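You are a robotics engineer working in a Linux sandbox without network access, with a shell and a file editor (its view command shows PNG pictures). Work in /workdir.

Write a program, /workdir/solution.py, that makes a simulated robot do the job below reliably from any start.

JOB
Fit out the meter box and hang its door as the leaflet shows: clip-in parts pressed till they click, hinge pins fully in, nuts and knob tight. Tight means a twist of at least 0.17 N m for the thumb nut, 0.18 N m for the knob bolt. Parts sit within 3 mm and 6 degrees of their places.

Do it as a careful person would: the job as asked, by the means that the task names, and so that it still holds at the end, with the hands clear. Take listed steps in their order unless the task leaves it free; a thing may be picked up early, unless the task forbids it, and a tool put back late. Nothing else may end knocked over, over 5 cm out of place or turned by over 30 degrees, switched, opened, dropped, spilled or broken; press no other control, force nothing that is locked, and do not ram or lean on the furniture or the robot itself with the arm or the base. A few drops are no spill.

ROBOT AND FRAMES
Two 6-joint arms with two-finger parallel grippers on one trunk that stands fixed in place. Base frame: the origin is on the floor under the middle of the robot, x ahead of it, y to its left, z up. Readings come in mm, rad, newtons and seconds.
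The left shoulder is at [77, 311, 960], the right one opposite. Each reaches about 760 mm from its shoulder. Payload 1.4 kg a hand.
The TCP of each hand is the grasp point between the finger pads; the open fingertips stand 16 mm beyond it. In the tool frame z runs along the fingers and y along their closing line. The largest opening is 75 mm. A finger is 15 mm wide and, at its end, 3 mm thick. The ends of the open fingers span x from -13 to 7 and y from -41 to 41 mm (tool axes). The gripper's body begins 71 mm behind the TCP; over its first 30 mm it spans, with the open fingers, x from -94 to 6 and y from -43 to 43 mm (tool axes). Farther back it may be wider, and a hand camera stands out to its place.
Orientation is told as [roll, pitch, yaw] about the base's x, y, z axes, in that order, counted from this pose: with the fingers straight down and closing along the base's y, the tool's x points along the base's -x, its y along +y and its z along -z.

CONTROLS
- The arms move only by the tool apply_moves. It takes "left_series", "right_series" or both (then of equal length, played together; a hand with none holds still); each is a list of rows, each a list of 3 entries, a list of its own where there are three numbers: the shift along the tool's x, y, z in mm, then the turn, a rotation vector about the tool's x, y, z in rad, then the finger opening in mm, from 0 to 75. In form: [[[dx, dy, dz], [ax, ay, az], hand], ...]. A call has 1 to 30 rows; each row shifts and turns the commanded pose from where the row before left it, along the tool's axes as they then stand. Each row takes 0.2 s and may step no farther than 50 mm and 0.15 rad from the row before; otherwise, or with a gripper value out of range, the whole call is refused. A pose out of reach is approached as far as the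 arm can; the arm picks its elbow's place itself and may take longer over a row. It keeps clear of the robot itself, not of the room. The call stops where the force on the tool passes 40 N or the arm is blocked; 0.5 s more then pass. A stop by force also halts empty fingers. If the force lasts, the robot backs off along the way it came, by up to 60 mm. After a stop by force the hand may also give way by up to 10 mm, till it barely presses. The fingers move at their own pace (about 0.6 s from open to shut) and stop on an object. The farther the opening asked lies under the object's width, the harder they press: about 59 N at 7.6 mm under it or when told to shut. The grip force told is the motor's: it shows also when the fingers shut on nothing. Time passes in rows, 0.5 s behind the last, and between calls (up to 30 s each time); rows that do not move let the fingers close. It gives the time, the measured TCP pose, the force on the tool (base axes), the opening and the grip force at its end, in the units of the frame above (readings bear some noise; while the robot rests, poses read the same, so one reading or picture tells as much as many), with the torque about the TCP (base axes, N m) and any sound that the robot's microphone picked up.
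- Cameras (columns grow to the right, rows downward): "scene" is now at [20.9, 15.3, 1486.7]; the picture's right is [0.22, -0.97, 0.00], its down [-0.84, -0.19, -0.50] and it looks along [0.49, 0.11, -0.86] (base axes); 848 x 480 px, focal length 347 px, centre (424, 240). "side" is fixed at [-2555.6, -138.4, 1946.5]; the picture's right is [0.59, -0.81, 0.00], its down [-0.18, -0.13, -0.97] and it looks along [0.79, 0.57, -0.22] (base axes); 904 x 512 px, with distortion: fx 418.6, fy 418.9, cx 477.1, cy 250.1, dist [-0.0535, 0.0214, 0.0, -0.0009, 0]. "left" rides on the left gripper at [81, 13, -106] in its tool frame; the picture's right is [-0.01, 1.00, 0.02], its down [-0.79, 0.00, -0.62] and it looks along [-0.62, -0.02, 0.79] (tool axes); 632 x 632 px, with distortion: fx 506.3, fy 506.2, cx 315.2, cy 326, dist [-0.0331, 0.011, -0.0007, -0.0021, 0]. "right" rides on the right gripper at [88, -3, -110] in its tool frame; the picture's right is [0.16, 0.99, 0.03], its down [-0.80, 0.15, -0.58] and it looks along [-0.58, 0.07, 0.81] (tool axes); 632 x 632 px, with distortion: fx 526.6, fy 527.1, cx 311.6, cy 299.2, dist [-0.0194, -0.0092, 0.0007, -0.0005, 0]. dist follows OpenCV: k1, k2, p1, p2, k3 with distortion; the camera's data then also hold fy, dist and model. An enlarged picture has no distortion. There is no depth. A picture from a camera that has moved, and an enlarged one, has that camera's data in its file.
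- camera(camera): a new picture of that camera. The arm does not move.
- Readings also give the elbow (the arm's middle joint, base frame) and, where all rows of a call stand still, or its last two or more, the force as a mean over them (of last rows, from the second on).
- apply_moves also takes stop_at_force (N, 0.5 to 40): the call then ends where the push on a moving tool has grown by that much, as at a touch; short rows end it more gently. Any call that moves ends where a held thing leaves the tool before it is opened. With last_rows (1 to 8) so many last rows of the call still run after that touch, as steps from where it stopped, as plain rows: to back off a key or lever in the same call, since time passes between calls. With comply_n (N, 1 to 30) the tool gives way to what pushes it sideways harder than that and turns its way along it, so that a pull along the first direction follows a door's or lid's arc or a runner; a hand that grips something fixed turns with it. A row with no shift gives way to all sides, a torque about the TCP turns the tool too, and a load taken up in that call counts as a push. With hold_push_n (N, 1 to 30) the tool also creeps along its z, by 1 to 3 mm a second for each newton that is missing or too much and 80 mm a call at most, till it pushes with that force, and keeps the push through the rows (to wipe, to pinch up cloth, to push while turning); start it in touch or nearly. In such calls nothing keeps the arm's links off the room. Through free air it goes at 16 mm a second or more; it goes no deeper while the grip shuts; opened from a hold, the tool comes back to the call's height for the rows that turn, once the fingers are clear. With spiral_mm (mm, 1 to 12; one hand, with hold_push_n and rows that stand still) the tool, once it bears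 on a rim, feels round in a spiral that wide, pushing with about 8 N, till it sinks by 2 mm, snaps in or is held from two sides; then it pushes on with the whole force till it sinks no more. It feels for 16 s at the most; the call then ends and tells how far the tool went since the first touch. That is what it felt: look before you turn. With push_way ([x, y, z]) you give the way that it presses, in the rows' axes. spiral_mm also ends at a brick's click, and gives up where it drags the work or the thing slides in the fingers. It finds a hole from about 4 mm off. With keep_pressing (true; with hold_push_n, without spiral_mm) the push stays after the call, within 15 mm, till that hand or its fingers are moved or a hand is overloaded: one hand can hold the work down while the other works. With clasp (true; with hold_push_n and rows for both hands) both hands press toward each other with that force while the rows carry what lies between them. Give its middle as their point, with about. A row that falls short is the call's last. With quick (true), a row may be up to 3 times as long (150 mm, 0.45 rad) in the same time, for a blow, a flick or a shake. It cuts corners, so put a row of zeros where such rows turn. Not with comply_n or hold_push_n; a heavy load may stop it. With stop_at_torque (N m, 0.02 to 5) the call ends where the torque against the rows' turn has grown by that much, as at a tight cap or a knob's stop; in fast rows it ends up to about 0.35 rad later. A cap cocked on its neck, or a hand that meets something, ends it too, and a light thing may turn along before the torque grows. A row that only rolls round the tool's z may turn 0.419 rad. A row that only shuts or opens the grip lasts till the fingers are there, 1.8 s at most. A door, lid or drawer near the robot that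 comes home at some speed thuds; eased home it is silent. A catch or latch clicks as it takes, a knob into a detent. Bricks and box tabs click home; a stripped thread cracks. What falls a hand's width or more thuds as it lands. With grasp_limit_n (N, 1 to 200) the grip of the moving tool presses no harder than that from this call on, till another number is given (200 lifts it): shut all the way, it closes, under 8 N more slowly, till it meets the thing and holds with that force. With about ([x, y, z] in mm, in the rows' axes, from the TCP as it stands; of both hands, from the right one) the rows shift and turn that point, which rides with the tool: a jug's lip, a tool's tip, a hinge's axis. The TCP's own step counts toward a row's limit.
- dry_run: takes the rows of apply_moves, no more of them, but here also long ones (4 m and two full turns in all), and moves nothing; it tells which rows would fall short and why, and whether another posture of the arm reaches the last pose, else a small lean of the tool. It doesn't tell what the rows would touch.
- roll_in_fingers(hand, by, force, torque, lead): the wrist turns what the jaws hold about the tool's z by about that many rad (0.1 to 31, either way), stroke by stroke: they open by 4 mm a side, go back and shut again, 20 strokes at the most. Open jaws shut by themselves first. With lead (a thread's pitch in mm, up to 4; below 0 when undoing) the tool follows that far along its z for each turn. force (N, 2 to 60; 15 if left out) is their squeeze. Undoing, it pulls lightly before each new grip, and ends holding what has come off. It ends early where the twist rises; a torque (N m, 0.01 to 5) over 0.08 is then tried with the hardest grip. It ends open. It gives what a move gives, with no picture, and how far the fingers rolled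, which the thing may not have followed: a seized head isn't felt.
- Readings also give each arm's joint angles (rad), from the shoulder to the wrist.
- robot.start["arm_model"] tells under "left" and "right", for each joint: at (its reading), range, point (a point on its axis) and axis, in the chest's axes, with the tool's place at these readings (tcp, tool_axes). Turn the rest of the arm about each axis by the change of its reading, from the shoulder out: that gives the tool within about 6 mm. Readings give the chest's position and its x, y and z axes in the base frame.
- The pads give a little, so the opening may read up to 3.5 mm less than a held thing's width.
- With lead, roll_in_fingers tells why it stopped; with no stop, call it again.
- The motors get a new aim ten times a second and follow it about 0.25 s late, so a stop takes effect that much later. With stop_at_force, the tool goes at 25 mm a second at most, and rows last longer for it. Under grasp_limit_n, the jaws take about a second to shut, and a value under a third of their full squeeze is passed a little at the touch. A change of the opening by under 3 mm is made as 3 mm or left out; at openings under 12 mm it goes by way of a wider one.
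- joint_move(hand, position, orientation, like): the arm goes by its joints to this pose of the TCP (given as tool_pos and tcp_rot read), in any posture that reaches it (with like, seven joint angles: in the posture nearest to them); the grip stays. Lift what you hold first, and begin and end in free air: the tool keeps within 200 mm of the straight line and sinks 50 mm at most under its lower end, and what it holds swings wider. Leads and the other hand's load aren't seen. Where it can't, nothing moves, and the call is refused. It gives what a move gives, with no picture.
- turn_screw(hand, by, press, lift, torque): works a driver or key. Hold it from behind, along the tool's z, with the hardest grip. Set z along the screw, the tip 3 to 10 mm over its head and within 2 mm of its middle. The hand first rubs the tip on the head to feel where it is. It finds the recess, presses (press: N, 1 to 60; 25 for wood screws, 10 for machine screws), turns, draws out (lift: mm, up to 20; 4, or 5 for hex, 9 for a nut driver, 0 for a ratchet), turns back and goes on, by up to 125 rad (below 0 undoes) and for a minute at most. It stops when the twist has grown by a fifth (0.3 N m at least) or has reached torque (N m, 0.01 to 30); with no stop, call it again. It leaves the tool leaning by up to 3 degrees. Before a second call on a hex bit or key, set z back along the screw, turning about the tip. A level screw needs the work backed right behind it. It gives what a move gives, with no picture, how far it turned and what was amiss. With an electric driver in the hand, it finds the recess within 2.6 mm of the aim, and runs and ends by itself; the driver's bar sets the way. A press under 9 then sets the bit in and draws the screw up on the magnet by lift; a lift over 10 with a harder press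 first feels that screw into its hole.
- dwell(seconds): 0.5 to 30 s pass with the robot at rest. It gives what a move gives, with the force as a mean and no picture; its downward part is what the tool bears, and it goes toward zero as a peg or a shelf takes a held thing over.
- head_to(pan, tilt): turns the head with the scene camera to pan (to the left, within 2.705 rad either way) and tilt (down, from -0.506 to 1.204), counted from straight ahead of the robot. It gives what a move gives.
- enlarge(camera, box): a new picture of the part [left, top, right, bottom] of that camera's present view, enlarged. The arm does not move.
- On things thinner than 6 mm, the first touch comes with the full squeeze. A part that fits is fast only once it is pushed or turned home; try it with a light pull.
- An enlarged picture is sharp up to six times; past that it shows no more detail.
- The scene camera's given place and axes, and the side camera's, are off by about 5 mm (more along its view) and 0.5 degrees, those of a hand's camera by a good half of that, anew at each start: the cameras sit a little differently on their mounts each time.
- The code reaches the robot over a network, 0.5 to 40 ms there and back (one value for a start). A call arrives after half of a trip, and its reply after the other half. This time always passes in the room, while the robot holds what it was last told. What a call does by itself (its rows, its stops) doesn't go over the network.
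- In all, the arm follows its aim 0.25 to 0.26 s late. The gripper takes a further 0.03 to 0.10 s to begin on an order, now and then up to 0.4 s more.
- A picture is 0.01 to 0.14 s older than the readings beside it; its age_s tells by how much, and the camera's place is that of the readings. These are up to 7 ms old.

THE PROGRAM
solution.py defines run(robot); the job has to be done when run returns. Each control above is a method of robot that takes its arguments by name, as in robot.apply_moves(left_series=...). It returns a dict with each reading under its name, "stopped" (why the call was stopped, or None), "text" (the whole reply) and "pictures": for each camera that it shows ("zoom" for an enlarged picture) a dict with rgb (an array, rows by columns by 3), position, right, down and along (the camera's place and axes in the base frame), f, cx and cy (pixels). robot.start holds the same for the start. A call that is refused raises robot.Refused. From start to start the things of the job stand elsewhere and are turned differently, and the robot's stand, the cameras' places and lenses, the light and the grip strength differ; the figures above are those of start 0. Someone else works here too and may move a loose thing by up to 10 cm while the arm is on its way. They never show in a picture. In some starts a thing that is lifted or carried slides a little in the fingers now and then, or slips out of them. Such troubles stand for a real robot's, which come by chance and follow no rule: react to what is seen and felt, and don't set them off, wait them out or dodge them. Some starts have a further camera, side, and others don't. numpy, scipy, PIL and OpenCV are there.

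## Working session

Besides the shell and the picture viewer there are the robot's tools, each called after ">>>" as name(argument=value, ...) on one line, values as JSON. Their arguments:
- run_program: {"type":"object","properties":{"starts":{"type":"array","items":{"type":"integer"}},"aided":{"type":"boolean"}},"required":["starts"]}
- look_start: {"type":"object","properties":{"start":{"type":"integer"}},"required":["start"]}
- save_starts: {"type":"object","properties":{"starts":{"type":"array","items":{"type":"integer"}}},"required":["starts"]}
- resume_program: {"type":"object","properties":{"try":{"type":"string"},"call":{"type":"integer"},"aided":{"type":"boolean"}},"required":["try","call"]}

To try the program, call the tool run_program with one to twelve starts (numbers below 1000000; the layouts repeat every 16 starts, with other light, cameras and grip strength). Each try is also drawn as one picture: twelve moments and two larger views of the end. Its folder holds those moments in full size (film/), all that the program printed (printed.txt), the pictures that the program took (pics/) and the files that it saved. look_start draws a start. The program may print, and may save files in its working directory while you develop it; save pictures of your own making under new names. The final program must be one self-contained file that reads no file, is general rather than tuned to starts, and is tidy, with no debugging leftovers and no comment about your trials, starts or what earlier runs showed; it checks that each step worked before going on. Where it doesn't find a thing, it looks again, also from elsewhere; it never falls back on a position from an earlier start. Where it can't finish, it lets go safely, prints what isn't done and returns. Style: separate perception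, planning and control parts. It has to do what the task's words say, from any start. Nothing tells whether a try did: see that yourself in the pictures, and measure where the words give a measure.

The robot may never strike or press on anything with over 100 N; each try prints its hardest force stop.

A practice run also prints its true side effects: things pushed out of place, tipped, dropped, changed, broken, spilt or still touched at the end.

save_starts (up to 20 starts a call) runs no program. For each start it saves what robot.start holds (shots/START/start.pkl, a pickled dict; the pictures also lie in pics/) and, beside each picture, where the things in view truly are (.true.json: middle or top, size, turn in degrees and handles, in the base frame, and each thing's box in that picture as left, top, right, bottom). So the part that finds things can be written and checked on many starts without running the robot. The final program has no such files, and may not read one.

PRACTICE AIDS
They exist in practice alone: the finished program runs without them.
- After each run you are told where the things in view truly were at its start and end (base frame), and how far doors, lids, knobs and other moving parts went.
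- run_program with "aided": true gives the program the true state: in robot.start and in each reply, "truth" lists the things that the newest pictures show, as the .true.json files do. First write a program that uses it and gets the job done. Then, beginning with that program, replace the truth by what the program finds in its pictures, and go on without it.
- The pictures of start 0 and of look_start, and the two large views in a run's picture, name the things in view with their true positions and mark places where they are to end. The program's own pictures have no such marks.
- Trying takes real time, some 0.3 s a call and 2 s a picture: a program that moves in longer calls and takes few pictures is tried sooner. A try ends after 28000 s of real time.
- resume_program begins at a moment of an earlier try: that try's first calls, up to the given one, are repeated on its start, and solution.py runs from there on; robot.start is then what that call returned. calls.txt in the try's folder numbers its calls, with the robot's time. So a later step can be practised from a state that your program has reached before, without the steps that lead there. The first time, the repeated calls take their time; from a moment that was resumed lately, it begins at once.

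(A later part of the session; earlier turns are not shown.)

View /tmp/s.jpg

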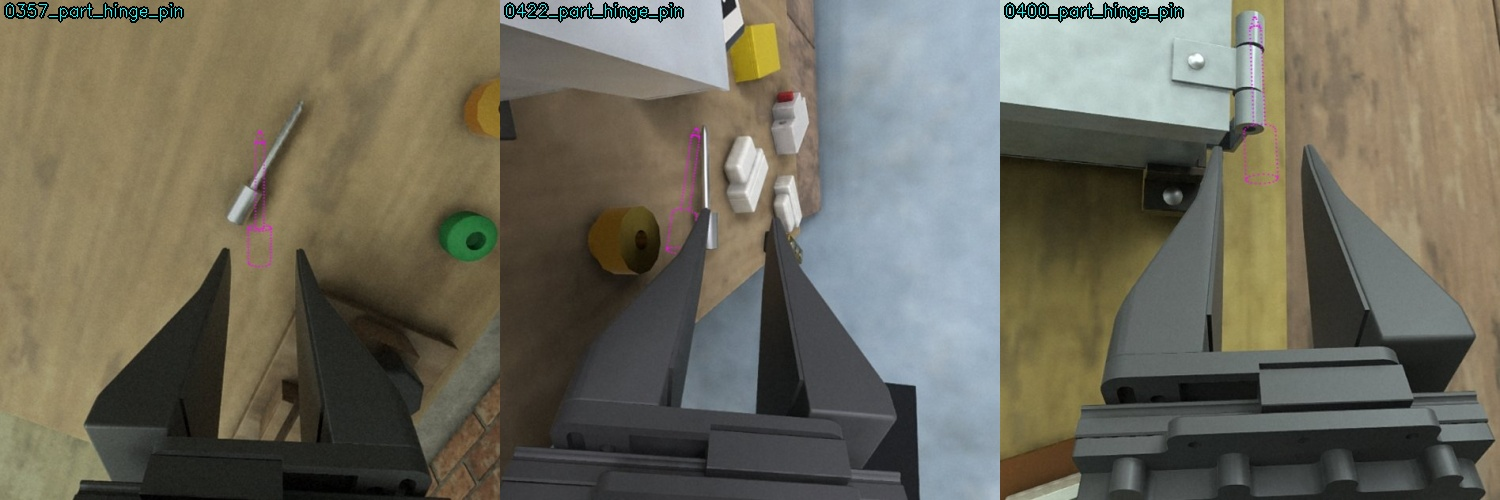

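```bash
cd /workdir && wc -l src/*.py exp/*.py
```

```text
   231 src/a_geometry.py
   265 src/b_solids.py
   236 src/c_models.py
   269 src/d_fitting.py
   216 src/e_recognise.py
   113 src/f_calibration.py
   287 src/f_world.py
   353 src/g_planning.py
   189 src/h_control.py
   312 src/i_handling.py
   256 src/j_job.py
    28 exp/chaos.py
    38 exp/dev.py
    65 exp/dev2.py
   101 exp/dev3.py
    17 exp/e1.py
    15 exp/e10.py
    46 exp/e2.py
    34 exp/e20.py
    36 exp/e21.py
    11 exp/e22.py
    48 exp/e3.py
    59 exp/e4.py
    24 exp/e5.py
    21 exp/e6.py
    18 exp/e7.py
    10 exp/e8.py
    19 exp/e9.py
     9 exp/f1.py
    14 exp/f2.py
    23 exp/g1.py
    17 exp/g2.py
    13 exp/g3.py
    13 exp/p1.py
  3406 total
```

```bash
cd /workdir && cat src/j_job.py
```

```text
# ======================================================================================
# Control, part 3: fitting the parts, in the leaflet's order.
# ======================================================================================

Step = collections.namedtuple("Step", "kind fastening seat rim inside turn", defaults=[np.eye(3)])
PANEL = np.array([0, 27.5, RAIL_TOP])
STEPS = (  # A part that is off centre is stopped at `rim` over its seat; one that has entered is lower than `inside`.
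    *(Step(CABLE_GROMMET, "clip", (*at, -3.2), 5.5, 3.8) for at in CABLE_HOLES),
    Step(EARTH_GROMMET, "clip", (*EARTH_HOLE, -3.2), 5.5, 3.8),
    Step(FUSE_BOARD, "rest", PANEL, 14.2, 11.0),
    *(Step(NUT, "thread", (*at, RAIL_TOP + 4.1), 11.0, 8.2) for at in STUDS),
    *(Step(CARRIER, "clip", PANEL + (*at, BASE_FLOOR), 8.3, 6.8) for at in FUSE_BASES),
    Step(LINK, "clip", PANEL + (*LINK_FRAME, 4.1), 5.0, 3.3),
    Step(SWITCH, "clip", PANEL + (*SWITCH_FRAME, 4.1), 5.0, 3.3),
    Step(METER, "clip", PANEL + (*METER_FRAME, 4.1), 5.0, 3.3),
    Step(COVER, "clip", PANEL + (*METER_FRAME, 4.1) + (0, -31.45, 7.9), 10.3, 7.0),
    Step(DOOR, "rest", (0, 0, 49.0), 11.0, 8.0),
    *(Step(PIN, "slide", (side * (HINGE_END - 43.5), HINGE_Y, HINGE_Z), 43.5, 35.0, rot(side * Y * math.pi / 2))
      for side in (-1, 1)),
    Step(KNOB, "thread", (*KNOB_HOLE, 48.5), 13.0, 8.0),
    Step(WINDOW, "clip", (*CUT_OUT, 58.5), 4.0, 2.8))
KNOB_TO_RACK = Step(KNOB, "rest", KNOB_IN_RACK[:3, 3], 14.0, 9.0, KNOB_IN_RACK[:3, :3])
PITCH, SNUG, TIGHT, VERY_TIGHT = 1.0, 0.14, 0.24, 0.34


class Fitter(Handler):
    def persist(self, action, *arguments):
        """Carries out an action; after trouble, frees the hands, looks the bench over and tries again."""
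        trouble = self.latest_pick = None
        for _ in range(12):
            try:
                if trouble:
                    self.recover()
                return action(*arguments)
            except Exception as error:
                trouble = error
        raise Trouble(str(trouble))

    def recover(self):
        if self.latest_pick:
            (part, grasp), self.latest_pick = self.latest_pick, None
            part.failed_grasps.append(grasp)
        for arm in self.arms.values():
            self.get_clear(arm)
        self.look_round()

    def look_round(self):
        self.park()
        self.world.track_jig(6.0)
        self.world.survey()
        self.search()

    def draw_near(self):
        """Makes the parts safe on the board and draws it to where the arms reach well into the box."""
        world, tended = self.world, []
        while part := next((part for part in self.strays() if tended.count(part) < 2), None):
            tended.append(part)
            with contextlib.suppress(Trouble):
                self.persist(self.secure, part)
            if not self.strays():
                self.persist(self.look_round)
        with contextlib.suppress(Trouble):
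            self.persist(self.slide_jig, np.clip(world.home.pose[0, 3] - WORKING_DISTANCE, 0, LONGEST_PULL), 25)
        self.persist(self.look_round)

    def secure(self, part):
        if part not in self.strays():
            return
        if part.kind is KNOB:
            self.bed_down(*self.fetch(part, KNOB_TO_RACK), KNOB_TO_RACK)
        else:
            self.put_on_board(part)

    def carry_out(self, step):
        part = next((part for part in self.world.parts if part.fitted is step), None) or self.fit(step)
        if step.fastening == "thread":
            self.tighten(part, step)

    def clear_up(self):
        """Frees the hands and slides the board back to where it stood."""
        self.persist(self.recover)
        self.persist(self.slide_jig, 8, 12)

    def fetch(self, part, step):
        box = self.world.box
        seat = pose(np.multiply(step.seat, box.scale), step.turn)
        return self.bring(part, [seat], (step.rim * box.scale + 18) * box.pose[:3, :3] @ step.turn[:, 2])

    def fit(self, step):
        """Brings a part to its seat and presses it in, or sets it on its thread. Gives the part."""
        parts = [part for part in self.world.parts if part.kind is step.kind and part.body and not part.fitted]
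        if not parts:
            raise Trouble(f"no {step.kind.name} is to be seen")
        seat = self.world.box.place(pose(step.seat, step.turn))
        part = min(parts, key=lambda part: gap(part.body.pose, seat)[0])
        try:
            arm, place = self.fetch(part, step)
        except Stuck:
            if step.fastening != "thread" or gap(part.body.pose, seat)[0] > step.rim:
                raise
            part.fitted, part.body = step, part.body.at(lifted(seat, step.inside / 2))
            return part
        try:
            {"clip": self.clip_in, "thread": self.start_thread}.get(step.fastening, self.bed_down)(arm, place, step)
        except Trouble:
            if step.fastening == "clip" and arm.clicked:
                part.fitted, part.body = step, Body(part.kind.shape, place, self.world.box.scale)
            elif step.fastening == "slide" and arm.part:
                arm.glide(lifted(place @ inverse(arm.load.pose), step.rim + 8, place[:3, 2]))
            raise
        part.fitted = step
        return part

    def misfit(self, arm, place):
        """Looks how far the load still stands out of its seat, at its worst corner, and its shift across it."""
        self.check(arm, place)
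        held, seated = arm.held, arm.load.at(place)
        height = float(((held.corners - seated.corners) @ place[:3, 2]).max())
        return height, (held.middle - seated.middle) @ place[:3, :3] * [1, 1, 0]

    def offers(self, arm, place, step):
        """Offers the load to its seat with a light push, again and again. Yields whether it is in, and how far aside."""
        axis, rim = place[:3, 2], step.rim * self.world.box.scale
        mouth = lifted(place, rim, axis)
        if self.space().blindness(arm.hand, lifted([mouth @ inverse(arm.load.pose)], 10), mouth[:3, 3] + 10 * Z)[0] > 0.5:
            self.hover(arm, lifted(mouth, 18, axis), 27)
        self.hover(arm, mouth, 18, axis)
        sight, tries = unit(apply(inverse(mouth) @ arm.tool, arm.chain.camera)), []
        for attempt in range(14):
            aim = next_aim(tries, sight)
            arm.glide(mouth @ pose(aim + 7 * Z) @ inverse(arm.load.pose))
            self.check(arm, place)
            tool = mouth @ pose(aim) @ inverse(arm.load.pose)
            path, push = arm.line(tool, speed=12), -(3 + 0.3 * attempt) * axis
            arm.follow(path + arm.line(lifted(tool, -min(rim / 2, 6), axis), push, place[:3, 3], start=path[-1]))
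            height, aside = self.misfit(arm, place)
            tries.append((aim, aside))
            yield height < step.inside * self.world.box.scale and norm(aside) < 5.5, norm(aside)
        raise Trouble(f"the {step.kind.name} does not enter its seat")

    def press(self, arm, tool, axis, point, forces):
        """Presses harder and harder, till something is heard to snap in, and eases off to a light push."""
        for force in forces:
            if not arm.clicked:
                arm.glide(tool, -force * axis, point)
        arm.glide(tool, -6 * axis, point)

    def clip_in(self, arm, place, step):
        """Presses the load till it clicks: first as it is held, then with the fingertips on its top."""
        part, axis, opening = arm.part, place[:3, 2], arm.width - 10 if arm.width > 27 else 0
        for attempt, (entered, aside) in enumerate(self.offers(arm, place, step)):
            tool = place @ inverse(arm.load.pose)
            if entered or aside < 1.0 + 0.3 * attempt or arm.clicked:
                self.press(arm, tool, axis, place[:3, 3], (10, 16, 22))
                height, aside = (0, 0) if arm.clicked else self.misfit(arm, place)
                if height < step.inside and norm(aside) < 3:
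                    break
        self.release(arm, place)
        if not arm.clicked:
            tool, point = pressing_pose(part.body, tool, opening)
            arm.set_fingers(opening)
            arm.home_in(lifted(tool, 4, axis), 2.0, axis)
            arm.glide(lifted(tool, 1, axis), -3 * axis, point)
            self.press(arm, tool, axis, point, (12, 18, 24, 28, 32, 35))
            arm.glide(lifted(tool, 14, axis))
        if not arm.clicked:
            raise Trouble(f"the {part.kind.name} does not click")

    def start_thread(self, arm, place, step):
        if any(entered for entered, _ in self.offers(arm, place, step)):
            self.release(arm, lifted(place, (arm.held.pose - place)[2, 3]))

    def bed_down(self, arm, place, step):
        """Pushes a part that only rests or slides in its seat all the way in, lets go of it and looks at it."""
        part, axis = arm.part, place[:3, 2]
        for entered, _ in self.offers(arm, place, step):
            for force in (6, 9, 12) if entered else ():
                arm.glide(place @ inverse(arm.load.pose), -(arm.weight + force) * axis, place[:3, 3], speed=20)
                height, aside = self.misfit(arm, place)
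                if norm(aside) > 5.5:
                    break
                if height < (2.5 if part.kind.large else force / 6):
                    arm.glide(place @ inverse(arm.load.pose), -arm.weight * Z - axis, place[:3, 3])
                    self.release(arm, place)
                    return self.inspect(arm, part, place, 2.0)

    def inspect(self, arm, part, place, tolerance):
        """Looks whether a part is in its seat and stands out by no more than a tolerance."""
        view, axis = self.world.hand_view(arm), place[:3, 2]
        if self.world.sight(arm, view, place[:3, 3]) and self.world.sight_depth(view, part, axis) is False:
            part.fitted = None
            raise Trouble(f"the {part.kind.name} is not seen in its seat")
        if (part.body.pose - place)[:3, 3] @ axis > tolerance:
            raise Trouble(f"the {part.kind.name} stands out of its seat")

    def tighten(self, part, step):
        """Screws a nut or bolt down, stroke by stroke, till it is tight."""
        world, place = self.world, self.world.box.place(pose(step.seat))
        axis, plan = place[:3, 3], turning_stroke(part.kind, world.box.scale, place, self.space(part))
        if not plan:
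            raise Trouble(f"no hand can turn the {part.kind.name}")
        arm, stroke, width = self.call_up(plan[0]), plan[1], plan[2]
        arm.opening, twists = width + STROKE_PLAY, [0.0]
        self.travel(arm, lifted(stroke[0], part.body.pose[2, 3] - axis[2] + 22))
        part.fitted = None
        self.inspect(arm, part, place, step.inside)
        part.fitted, height, index = step, part.body.pose[2, 3] - axis[2], 0
        while twists[-1] < VERY_TIGHT and sum(twist > TIGHT for twist in twists[-6:]) < 3:
            tools = lifted(stroke, max(height, 0))
            if height < -4 * PITCH:
                part.fitted = None
                raise Trouble(f"the {part.kind.name} does not come tight")
            if index == len(stroke) - 1:
                arm.set_fingers(width + STROKE_PLAY)
                arm.follow(arm.arc(tools[-1], axis, index * STROKE_STEP))
                arm.get_in_step()
                index = 0
                world.sight(arm, world.hand_view(arm), axis)
            elif twists[-1] > TIGHT:
                arm.set_fingers(width + STROKE_PLAY)
            if arm.opening:
                arm.home_in(tools[index], 1.8)
                arm.set_fingers(0)
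                if not -4.5 < arm.width - width < 3:
                    raise Trouble(f"the fingers missed the {part.kind.name}")
            steps = min(2 if max(twists[-3:]) > SNUG else 6 if height < 1.5 * PITCH else 12, len(stroke) - 1 - index)
            arm.follow(arm.arc(tools[index], axis, -steps * STROKE_STEP, -1.5 * Z))
            index, height = index + steps, height - PITCH * steps * STROKE_STEP / (2 * math.pi)
            part.body = part.body.at(lifted(place, max(height, 0)))
            twists.append(arm.twist)
        arm.set_fingers(width + STROKE_PLAY)
        arm.glide(lifted(tools[index], 15))
        arm.rise(12)
        self.inspect(arm, part, place, 2.0)
        part.body = part.body.at(place)


def run(robot):
    fitter, left_to_do = Fitter(robot), list(STEPS)
    try:
        fitter.get_bearings()
        fitter.persist(fitter.search)
        fitter.draw_near()
        while left_to_do:
            fitter.persist(fitter.carry_out, left_to_do[0])
            del left_to_do[0]
        print("All parts are fitted.")
    except Exception as trouble:
        print(f"Stopped because {trouble}. Not done: {', '.join(step.kind.name for step in left_to_do)}.")
    try:
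        if fitter.world.home:
            fitter.clear_up()
    except Trouble as trouble:
        print(f"The board is not back in its place: {trouble}.")
```

```bash
cd /workdir && cat src/i_handling.py
```

```text
# ======================================================================================
# Control, part 2: picking parts up, carrying them and setting them down.
# ======================================================================================

class Handler:
    """Moves parts about with one hand at a time, while the other one is parked."""

    def __init__(self, robot):
        self.robot, self.world = robot, World(robot)
        self.calibration = self.world.calibration
        self.arms = {hand: Arm(robot, hand, self.calibration) for hand in HANDS}
        self.latest_pick, self.random = None, np.random.default_rng(0)

    def get_bearings(self):
        """Finds the box, learns from views of it how each arm's readings err, and finds the parts."""
        world = self.world
        for hand, arm in self.arms.items():
            arm.command = PARKED[hand]
            arm.get_in_step()
        world.find_box()
        for hand, arm in self.arms.items():
            arm.opening, seen = 30.0, 0
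            tools = viewing_poses(self.calibration.mount(hand), world.box, world.box.world((0, 0, 20)), 335)
            for joints in unlike_postures(arm.chain, tools, 14):
                if seen < 7:
                    arm.fly([arm.joints, joints])
                    view = world.hand_view(arm)
                    if seen < 3:
                        world.sight_fingers(arm, view)
                    if world.sight(arm, view, world.box.middle, 0.38):
                        world.note_grey(view, hand)
                        seen += 1
            arm.fly([arm.joints, arm.chain.solve(PARKED[hand])[0]])
            if seen < 4:
                raise Trouble(f"the {hand} camera does not show the box")
        world.take_stock()

    def space(self, *without):
        return Space(self.world.relief(*without), self.world.home, {hand: arm.chain for hand, arm in self.arms.items()})

    def travel(self, arm, tool):
        """Goes through the air to a pose, clear of what stands on the bench."""
        arm.get_in_step(only_if_lost=bool(arm.part))
        goal = arm.chain.reach_for(tool)
        corners = self.space().route(arm.hand, arm.target, goal, max(arm.opening, arm.width), arm.load)
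        if not corners:
            raise Trouble("there is no free way")
        arm.fly(corners)

    def park(self, *arms):
        for arm in arms or self.arms.values():
            if gap(arm.tool, PARKED[arm.hand])[0] > 60:
                self.travel(arm, PARKED[arm.hand])

    def call_up(self, hand):
        """Parks the other arm, and uses the free view that this gives to see whether the box has moved."""
        other = self.arms[HANDS[hand == "left"]]
        if gap(other.tool, PARKED[other.hand])[0] > 60:
            self.park()
            self.world.track_jig()
        return self.arms[hand]

    def pick(self, part, grasp, away):
        """Looks at a part from close by, takes it and shifts it away. Gives the arm, or None if the grasp won't do."""
        world, arm, self.latest_pick = self.world, self.call_up(grasp.hand), (part, grasp)
        tool = part.body.pose @ grasp.tool
        arm.opening, up = self.space(part).roomy_opening(arm.hand, tool, grasp.width)[0], way_out(tool)
        rise = max(part.body.corners[:, 2].max() + 12 - apply(tool, (0, 0, FINGERTIP))[2], 22)
        self.travel(arm, lifted(tool, rise, up))
        if not self.look_at(arm, part):
            return None
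        tool = part.body.pose @ grasp.tool
        opening, room = self.space(part).roomy_opening(arm.hand, tool, grasp.width)
        if room < -1:
            part.failed_grasps.append(grasp)
            return None
        if abs(opening - arm.opening) > 2.5:
            arm.set_fingers(opening)
        if gap(arm.tool, lifted(tool, rise, up))[0] > 2.5:
            arm.glide(lifted(tool, rise - 4, up))
        self.straddle(arm, part, grasp)
        arm.set_fingers(0)
        if not -4.5 < arm.width - grasp.width < 3:
            raise Trouble(f"the fingers shut to {arm.width} mm on the {grasp.width:.1f} mm of the {part.kind.name}")
        arm.take(part, centred(inverse(arm.tool) @ part.body.pose, inverse(grasp.tool)))
        tool = arm.tool
        arm.glide(shifted(tool, away))
        if (arm.tool - tool)[:3, 3] @ unit(away) < 0.3 * norm(away):
            arm.glide(tool)
            self.release(arm, tool @ arm.load.pose)
            raise Stuck(f"the {part.kind.name} does not come away")
        if not world.sight_load(arm, world.hand_view(arm), 2.0):
            raise Trouble(f"the {part.kind.name} sits badly in the fingers")
        return arm

    def straddle(self, arm, part, grasp):
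        """Brings the open fingers round a part, and looks whether they are."""
        for tolerance in (2.3, 2.8, 3.5):
            tool = part.body.pose @ grasp.tool
            arm.home_in(tool, 1.6, way_out(tool))
            view = self.world.hand_view(arm)
            self.world.sight(arm, view, part.body.middle)
            self.world.sight_part(arm, view, part)
            if gap(arm.tool, part.body.pose @ grasp.tool)[0] < tolerance:
                return
        raise Trouble(f"the fingers don't get round the {part.kind.name}")

    def hover(self, arm, place, height, axis=Z):
        """Carries the load to over a place, and looks how hand and load stand."""
        self.travel(arm, lifted(place @ inverse(arm.load.pose), height, axis))
        self.check(arm, place, 1.0)

    def check(self, arm, place, doubt=0.3):
        view = self.world.hand_view(arm)
        self.world.sight(arm, view, place[:3, 3])
        if not self.world.sight_load(arm, view, doubt):
            raise Trouble(f"the {arm.part.kind.name} has slipped in the fingers")
        if arm.part.kind is PIN:
            self.world.sight_slant(arm)

    def release(self, arm, place):
        """Lets go of the load at a place and draws back."""
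        tool, held = arm.tool, arm.load.at(place)
        arm.set_fingers(self.space().roomy_opening(arm.hand, tool, arm.width + 2)[0])
        arm.drop().settle(held)
        arm.glide(lifted(tool, 15, way_out(tool)))
        arm.rise(max(held.corners[:, 2].max() + 14 - apply(arm.tool, (0, 0, FINGERTIP))[2], 8))

    def lower(self, arm, place):
        tool = place @ inverse(arm.load.pose)
        path = arm.line(tool, speed=20)
        arm.follow(path + arm.line(tool, -(arm.weight + 0.8) * Z, place[:3, 3], start=path[-1]))
        self.release(arm, shifted(place, (arm.held.pose - place)[:3, 3] * [1, 1, 0]))

    def put(self, arm, place):
        part = arm.part
        self.hover(arm, place, HOVER)
        self.lower(arm, place)
        self.look_at(arm, part)

    def look_at(self, arm, part):
        """Corrects the places of a lying part and of its neighbours. Tells whether it lay where it was expected."""
        world, view = self.world, self.world.hand_view(arm)
        world.sight(arm, view, part.body.middle)
        spot, as_expected = part.body.middle, world.sight_part(arm, view, part)
        if as_expected:
            part.settle(part.body)
        else:
            part.lose()
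            world.find_missing(world.finder(view, arm.hand))
        if not part.body:
            part.elusive, part.blanks = True, [*part.blanks, spot]
            raise Trouble(f"the {part.kind.name} is no longer where it was")
        for other in world.parts:
            if other is not part and other.body and not other.fitted and other.body.distance(part.body.middle) < 45:
                world.sight_part(arm, view, other)
        return as_expected

    def search(self):
        """Looks with the hands for the parts that the head doesn't make out: where they may be, then all over."""
        world = self.world
        for part in world.parts:
            bodies = [body for body in (part.trace, part.hunch and part.hunch.body) if body]
            for spots in ([body.middle for body in bodies], world.box.world(HIDING_PLACES)):
                for hand, spot in itertools.product(HANDS, spots):
                    if not part.body:
                        with contextlib.suppress(Trouble):
                            self.peer(hand, part, spot)

    def peer(self, hand, part, spot):
        """Looks at a spot from two sides, unless the part turns up sooner."""
        world, space = self.world, self.space()
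        spot = np.append(spot[:2], max(space.relief.height(spot, -6), space.relief.bench) + 8)
        far = any(other.kind.large and not other.body for other in world.parts)
        tools = viewing_poses(self.calibration.mount(hand), world.box, spot, 340 if far else 230)
        good = (space.blindness(hand, tools, spot) < 0.1) & (np.abs(tools[:, 1, 3] - ARM_BASE[hand][1]) < 460)
        for joints in unlike_postures(space.chains[hand], tools[good], 2):
            if not part.body:
                arm = self.call_up(hand)
                arm.opening = 60.0
                self.travel(arm, arm.chain.forward(joints))
                view = world.hand_view(arm)
                world.sight(arm, view, spot)
                world.find_missing(world.finder(view, hand))

    def stops(self, part, near, stands=None):
        """The places where a part may be set down."""
        box, relief = self.world.box, self.space(part).relief
        if part.kind.large:
            return wide_resting_places(part.kind, box, self.world.home, relief)
        return resting_places(part.kind, box, relief, near, stands)

    def get_clear(self, arm):
        """After trouble: eases off, sets down what the hand still holds and parks it."""
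        arm.get_in_step(only_if_lost=True)
        if gap(arm.tool, PARKED[arm.hand])[0] < 60 and not arm.part:
            return
        if arm.torques.any():
            arm.fly([arm.target, arm.joints])
        if arm.part and (arm.width < 0.5 * arm.grip or arm.part.fitted):
            arm.drop()
        if not arm.part and arm.width > 3:
            arm.set_fingers(max(arm.opening, arm.width + 8))
        arm.rise(35)
        if arm.part:
            self.set_aside(arm)
        self.park(arm)

    def set_aside(self, arm):
        """Sets the load down within easy reach, not at the same place each time; if need be, tilted as it is held."""
        for stands in (None, [arm.held.pose[:3, :3]]):
            places = np.reshape(self.stops(arm.part, arm.held.middle, stands), (-1, 1, 4, 4))
            places = (places @ arm.part.kind.alike).reshape(-1, 4, 4)
            tools = places @ inverse(arm.load.pose)
            costs = self.space().pose_costs(arm.hand, arm.joints, tools, arm.width + 8)
            if costs.min() < 2500:
                break
        best = np.argmin(costs + self.random.uniform(0, 300, len(costs)))
        self.travel(arm, lifted(tools[best], HOVER))
        self.lower(arm, places[best])

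    def bring(self, part, goals, approach=HOVER * Z):
        """Takes a part in a grasp that suits one of some places, setting it down on the way if need be.

        The places are in the box's frame. Gives the arm and the place that it suits, in the room.
        """
        for _ in range(7):
            box = self.world.box
            planner = Planner(part.kind, box.scale, self.space(part), part.failed_grasps)
            choices = (self.stops(part, part.body.middle, stands) for stands in (part.kind.stands, part.kind.rests))
            transfers = (planner.first_transfer(part.body.pose, box.pose @ goals, stops, approach) for stops in choices)
            if not (transfer := next(filter(None, transfers), None)):
                break
            way = (transfer.place - part.body.pose)[:3, 3]
            seated = transfer.final and norm(way) < norm(approach) and norm(cross(way, unit(approach))) < 4
            arm = self.pick(part, transfer.grasp, approach if seated else HOVER * Z)
            place = self.world.box.pose @ inverse(box.pose) @ transfer.place
            if arm and transfer.final:
                return arm, place
            if arm:
                self.put(arm, place)
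        part.lose()
        self.search()
        raise Trouble(f"no grasp takes the {part.kind.name} to its place")

    def strays(self):
        """The small parts that would not ride safely on the board: off it, on its very edge, or apt to roll or topple."""
        box = self.world.box

        def astray(part):
            (x, y, _), height = box.local(part.body.middle), box.local(part.body.corners)[:, 2].min() - BOARD_TOP
            unsteady = part.kind is KNOB or part.kind.round and abs(part.body.pose[2, 2]) < 0.9
            return height < -4 or y < BOARD_Y[0] + 5 or abs(x) > BOARD_X[1] - 5 or unsteady and height < 10

        return [part for part in self.world.parts if part.body and not (part.kind.large or part.fitted) and astray(part)]

    def put_on_board(self, part):
        places = resting_places(part.kind, self.world.box, self.space(part).relief, part.body.middle)
        upright = [place for place in places if place[2, 2] > 0.9]
        self.put(*self.bring(part, inverse(self.world.box.pose) @ (upright or places)))

    def slide_jig(self, offset, tolerance):
        """Slides the box on its board, with both hands on its front wall, to some way before its first place."""
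        home, spots = self.world.home, np.array([(x, -101, 0) for x in WALL_GRIPS])
        for leeway in (0, 0, 3, 8, 18):
            shifts = home.world(spots) - offset * home.pose[:3, 1] - self.world.box.world(spots)
            aside, ahead, _ = shifts.mean(0) @ home.pose[:3, :3]
            if abs(ahead) < tolerance + leeway:
                return
            way = home.pose[:3, :3] @ unit([np.clip(aside / abs(ahead), -0.2, 0.2), np.sign(ahead), 0])
            self.shove(way, shifts @ way, ahead < 0)
        raise Trouble("the board does not slide")

    def shove(self, way, lengths, pulling):
        """Pushes or pulls the places of the front wall that the hands take, each by its length, or till one slips."""
        box, contact, arms, firsts, lasts = self.world.box, WALL_CONTACT[pulling], list(self.arms.values()), [], []
        self.park()
        for arm, x, length in zip(arms, WALL_GRIPS, lengths):
            firsts.append(wall_pose(arm.chain, box, x, pulling))
            lasts.append(wall_pose(arm.chain, box.at(shifted(box.pose, length * way)), x, pulling))
            arm.opening, before = 0.0, shifted(firsts[-1], -7 * way)
            self.travel(arm, before @ pose(-45 * Z) if pulling else lifted(before, 35))
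            self.world.sight(arm, self.world.hand_view(arm), before[:3, 3])
            arm.glide(before)
        gone, forces, steers, astray = 0.0, np.full(2, 3.0), np.zeros((2, 3)), np.zeros((2, 3))
        overrun = min(20, lengths.mean() / 2) if pulling else 4
        try:
            while gone < lengths.mean() - overrun and forces.max() < 26 and astray[:, 2].max() < 22:
                share = min((gone + 8) / lengths.mean(), 1)
                tools = [blend(first, last, share) for first, last in zip(firsts, lasts)]
                drive({arm: arm.line(tool, force * way + steer, apply(tool, contact), speed=15)
                       for arm, tool, force, steer in zip(arms, tools, forces, steers)})
                moved = np.array([apply(arm.tool, contact) - apply(first, contact) for arm, first in zip(arms, firsts)])
                reached, astray = moved @ way - 0.1 * forces, moved - np.outer(moved @ way, way)
                forces = np.maximum(forces + np.clip(0.2 * (share * lengths - reached), -1.5, 1.5), 2)
                gone, steers = max(reached.mean(), 0), np.clip(steers - (0.08, 0.08, 0.15) * astray, (-3, -3, -8), (3, 3, 0))
        finally:
            drive({arm: arm.line(shifted(arm.tool, -10 * way)) for arm in arms})
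            self.world.move_jig(pose(gone * way))
            for arm in arms:
                arm.fly([arm.target, arm.chain.reach_for(lifted(arm.tool @ pose(-12 * Z), 42))])
            self.park()
            self.world.track_jig(20.0)


def centred(found, planned):
    """Where a part comes to sit in the tool's frame, once the closing fingers have squared and centred it."""
    middle = apply(found @ inverse(planned), PAD_MIDDLE)
    square = turned(found, rotvec(swing(found[:3, :3] @ planned[1, :3], Y)), middle)
    return shifted(square, -middle[1] * Y)
```

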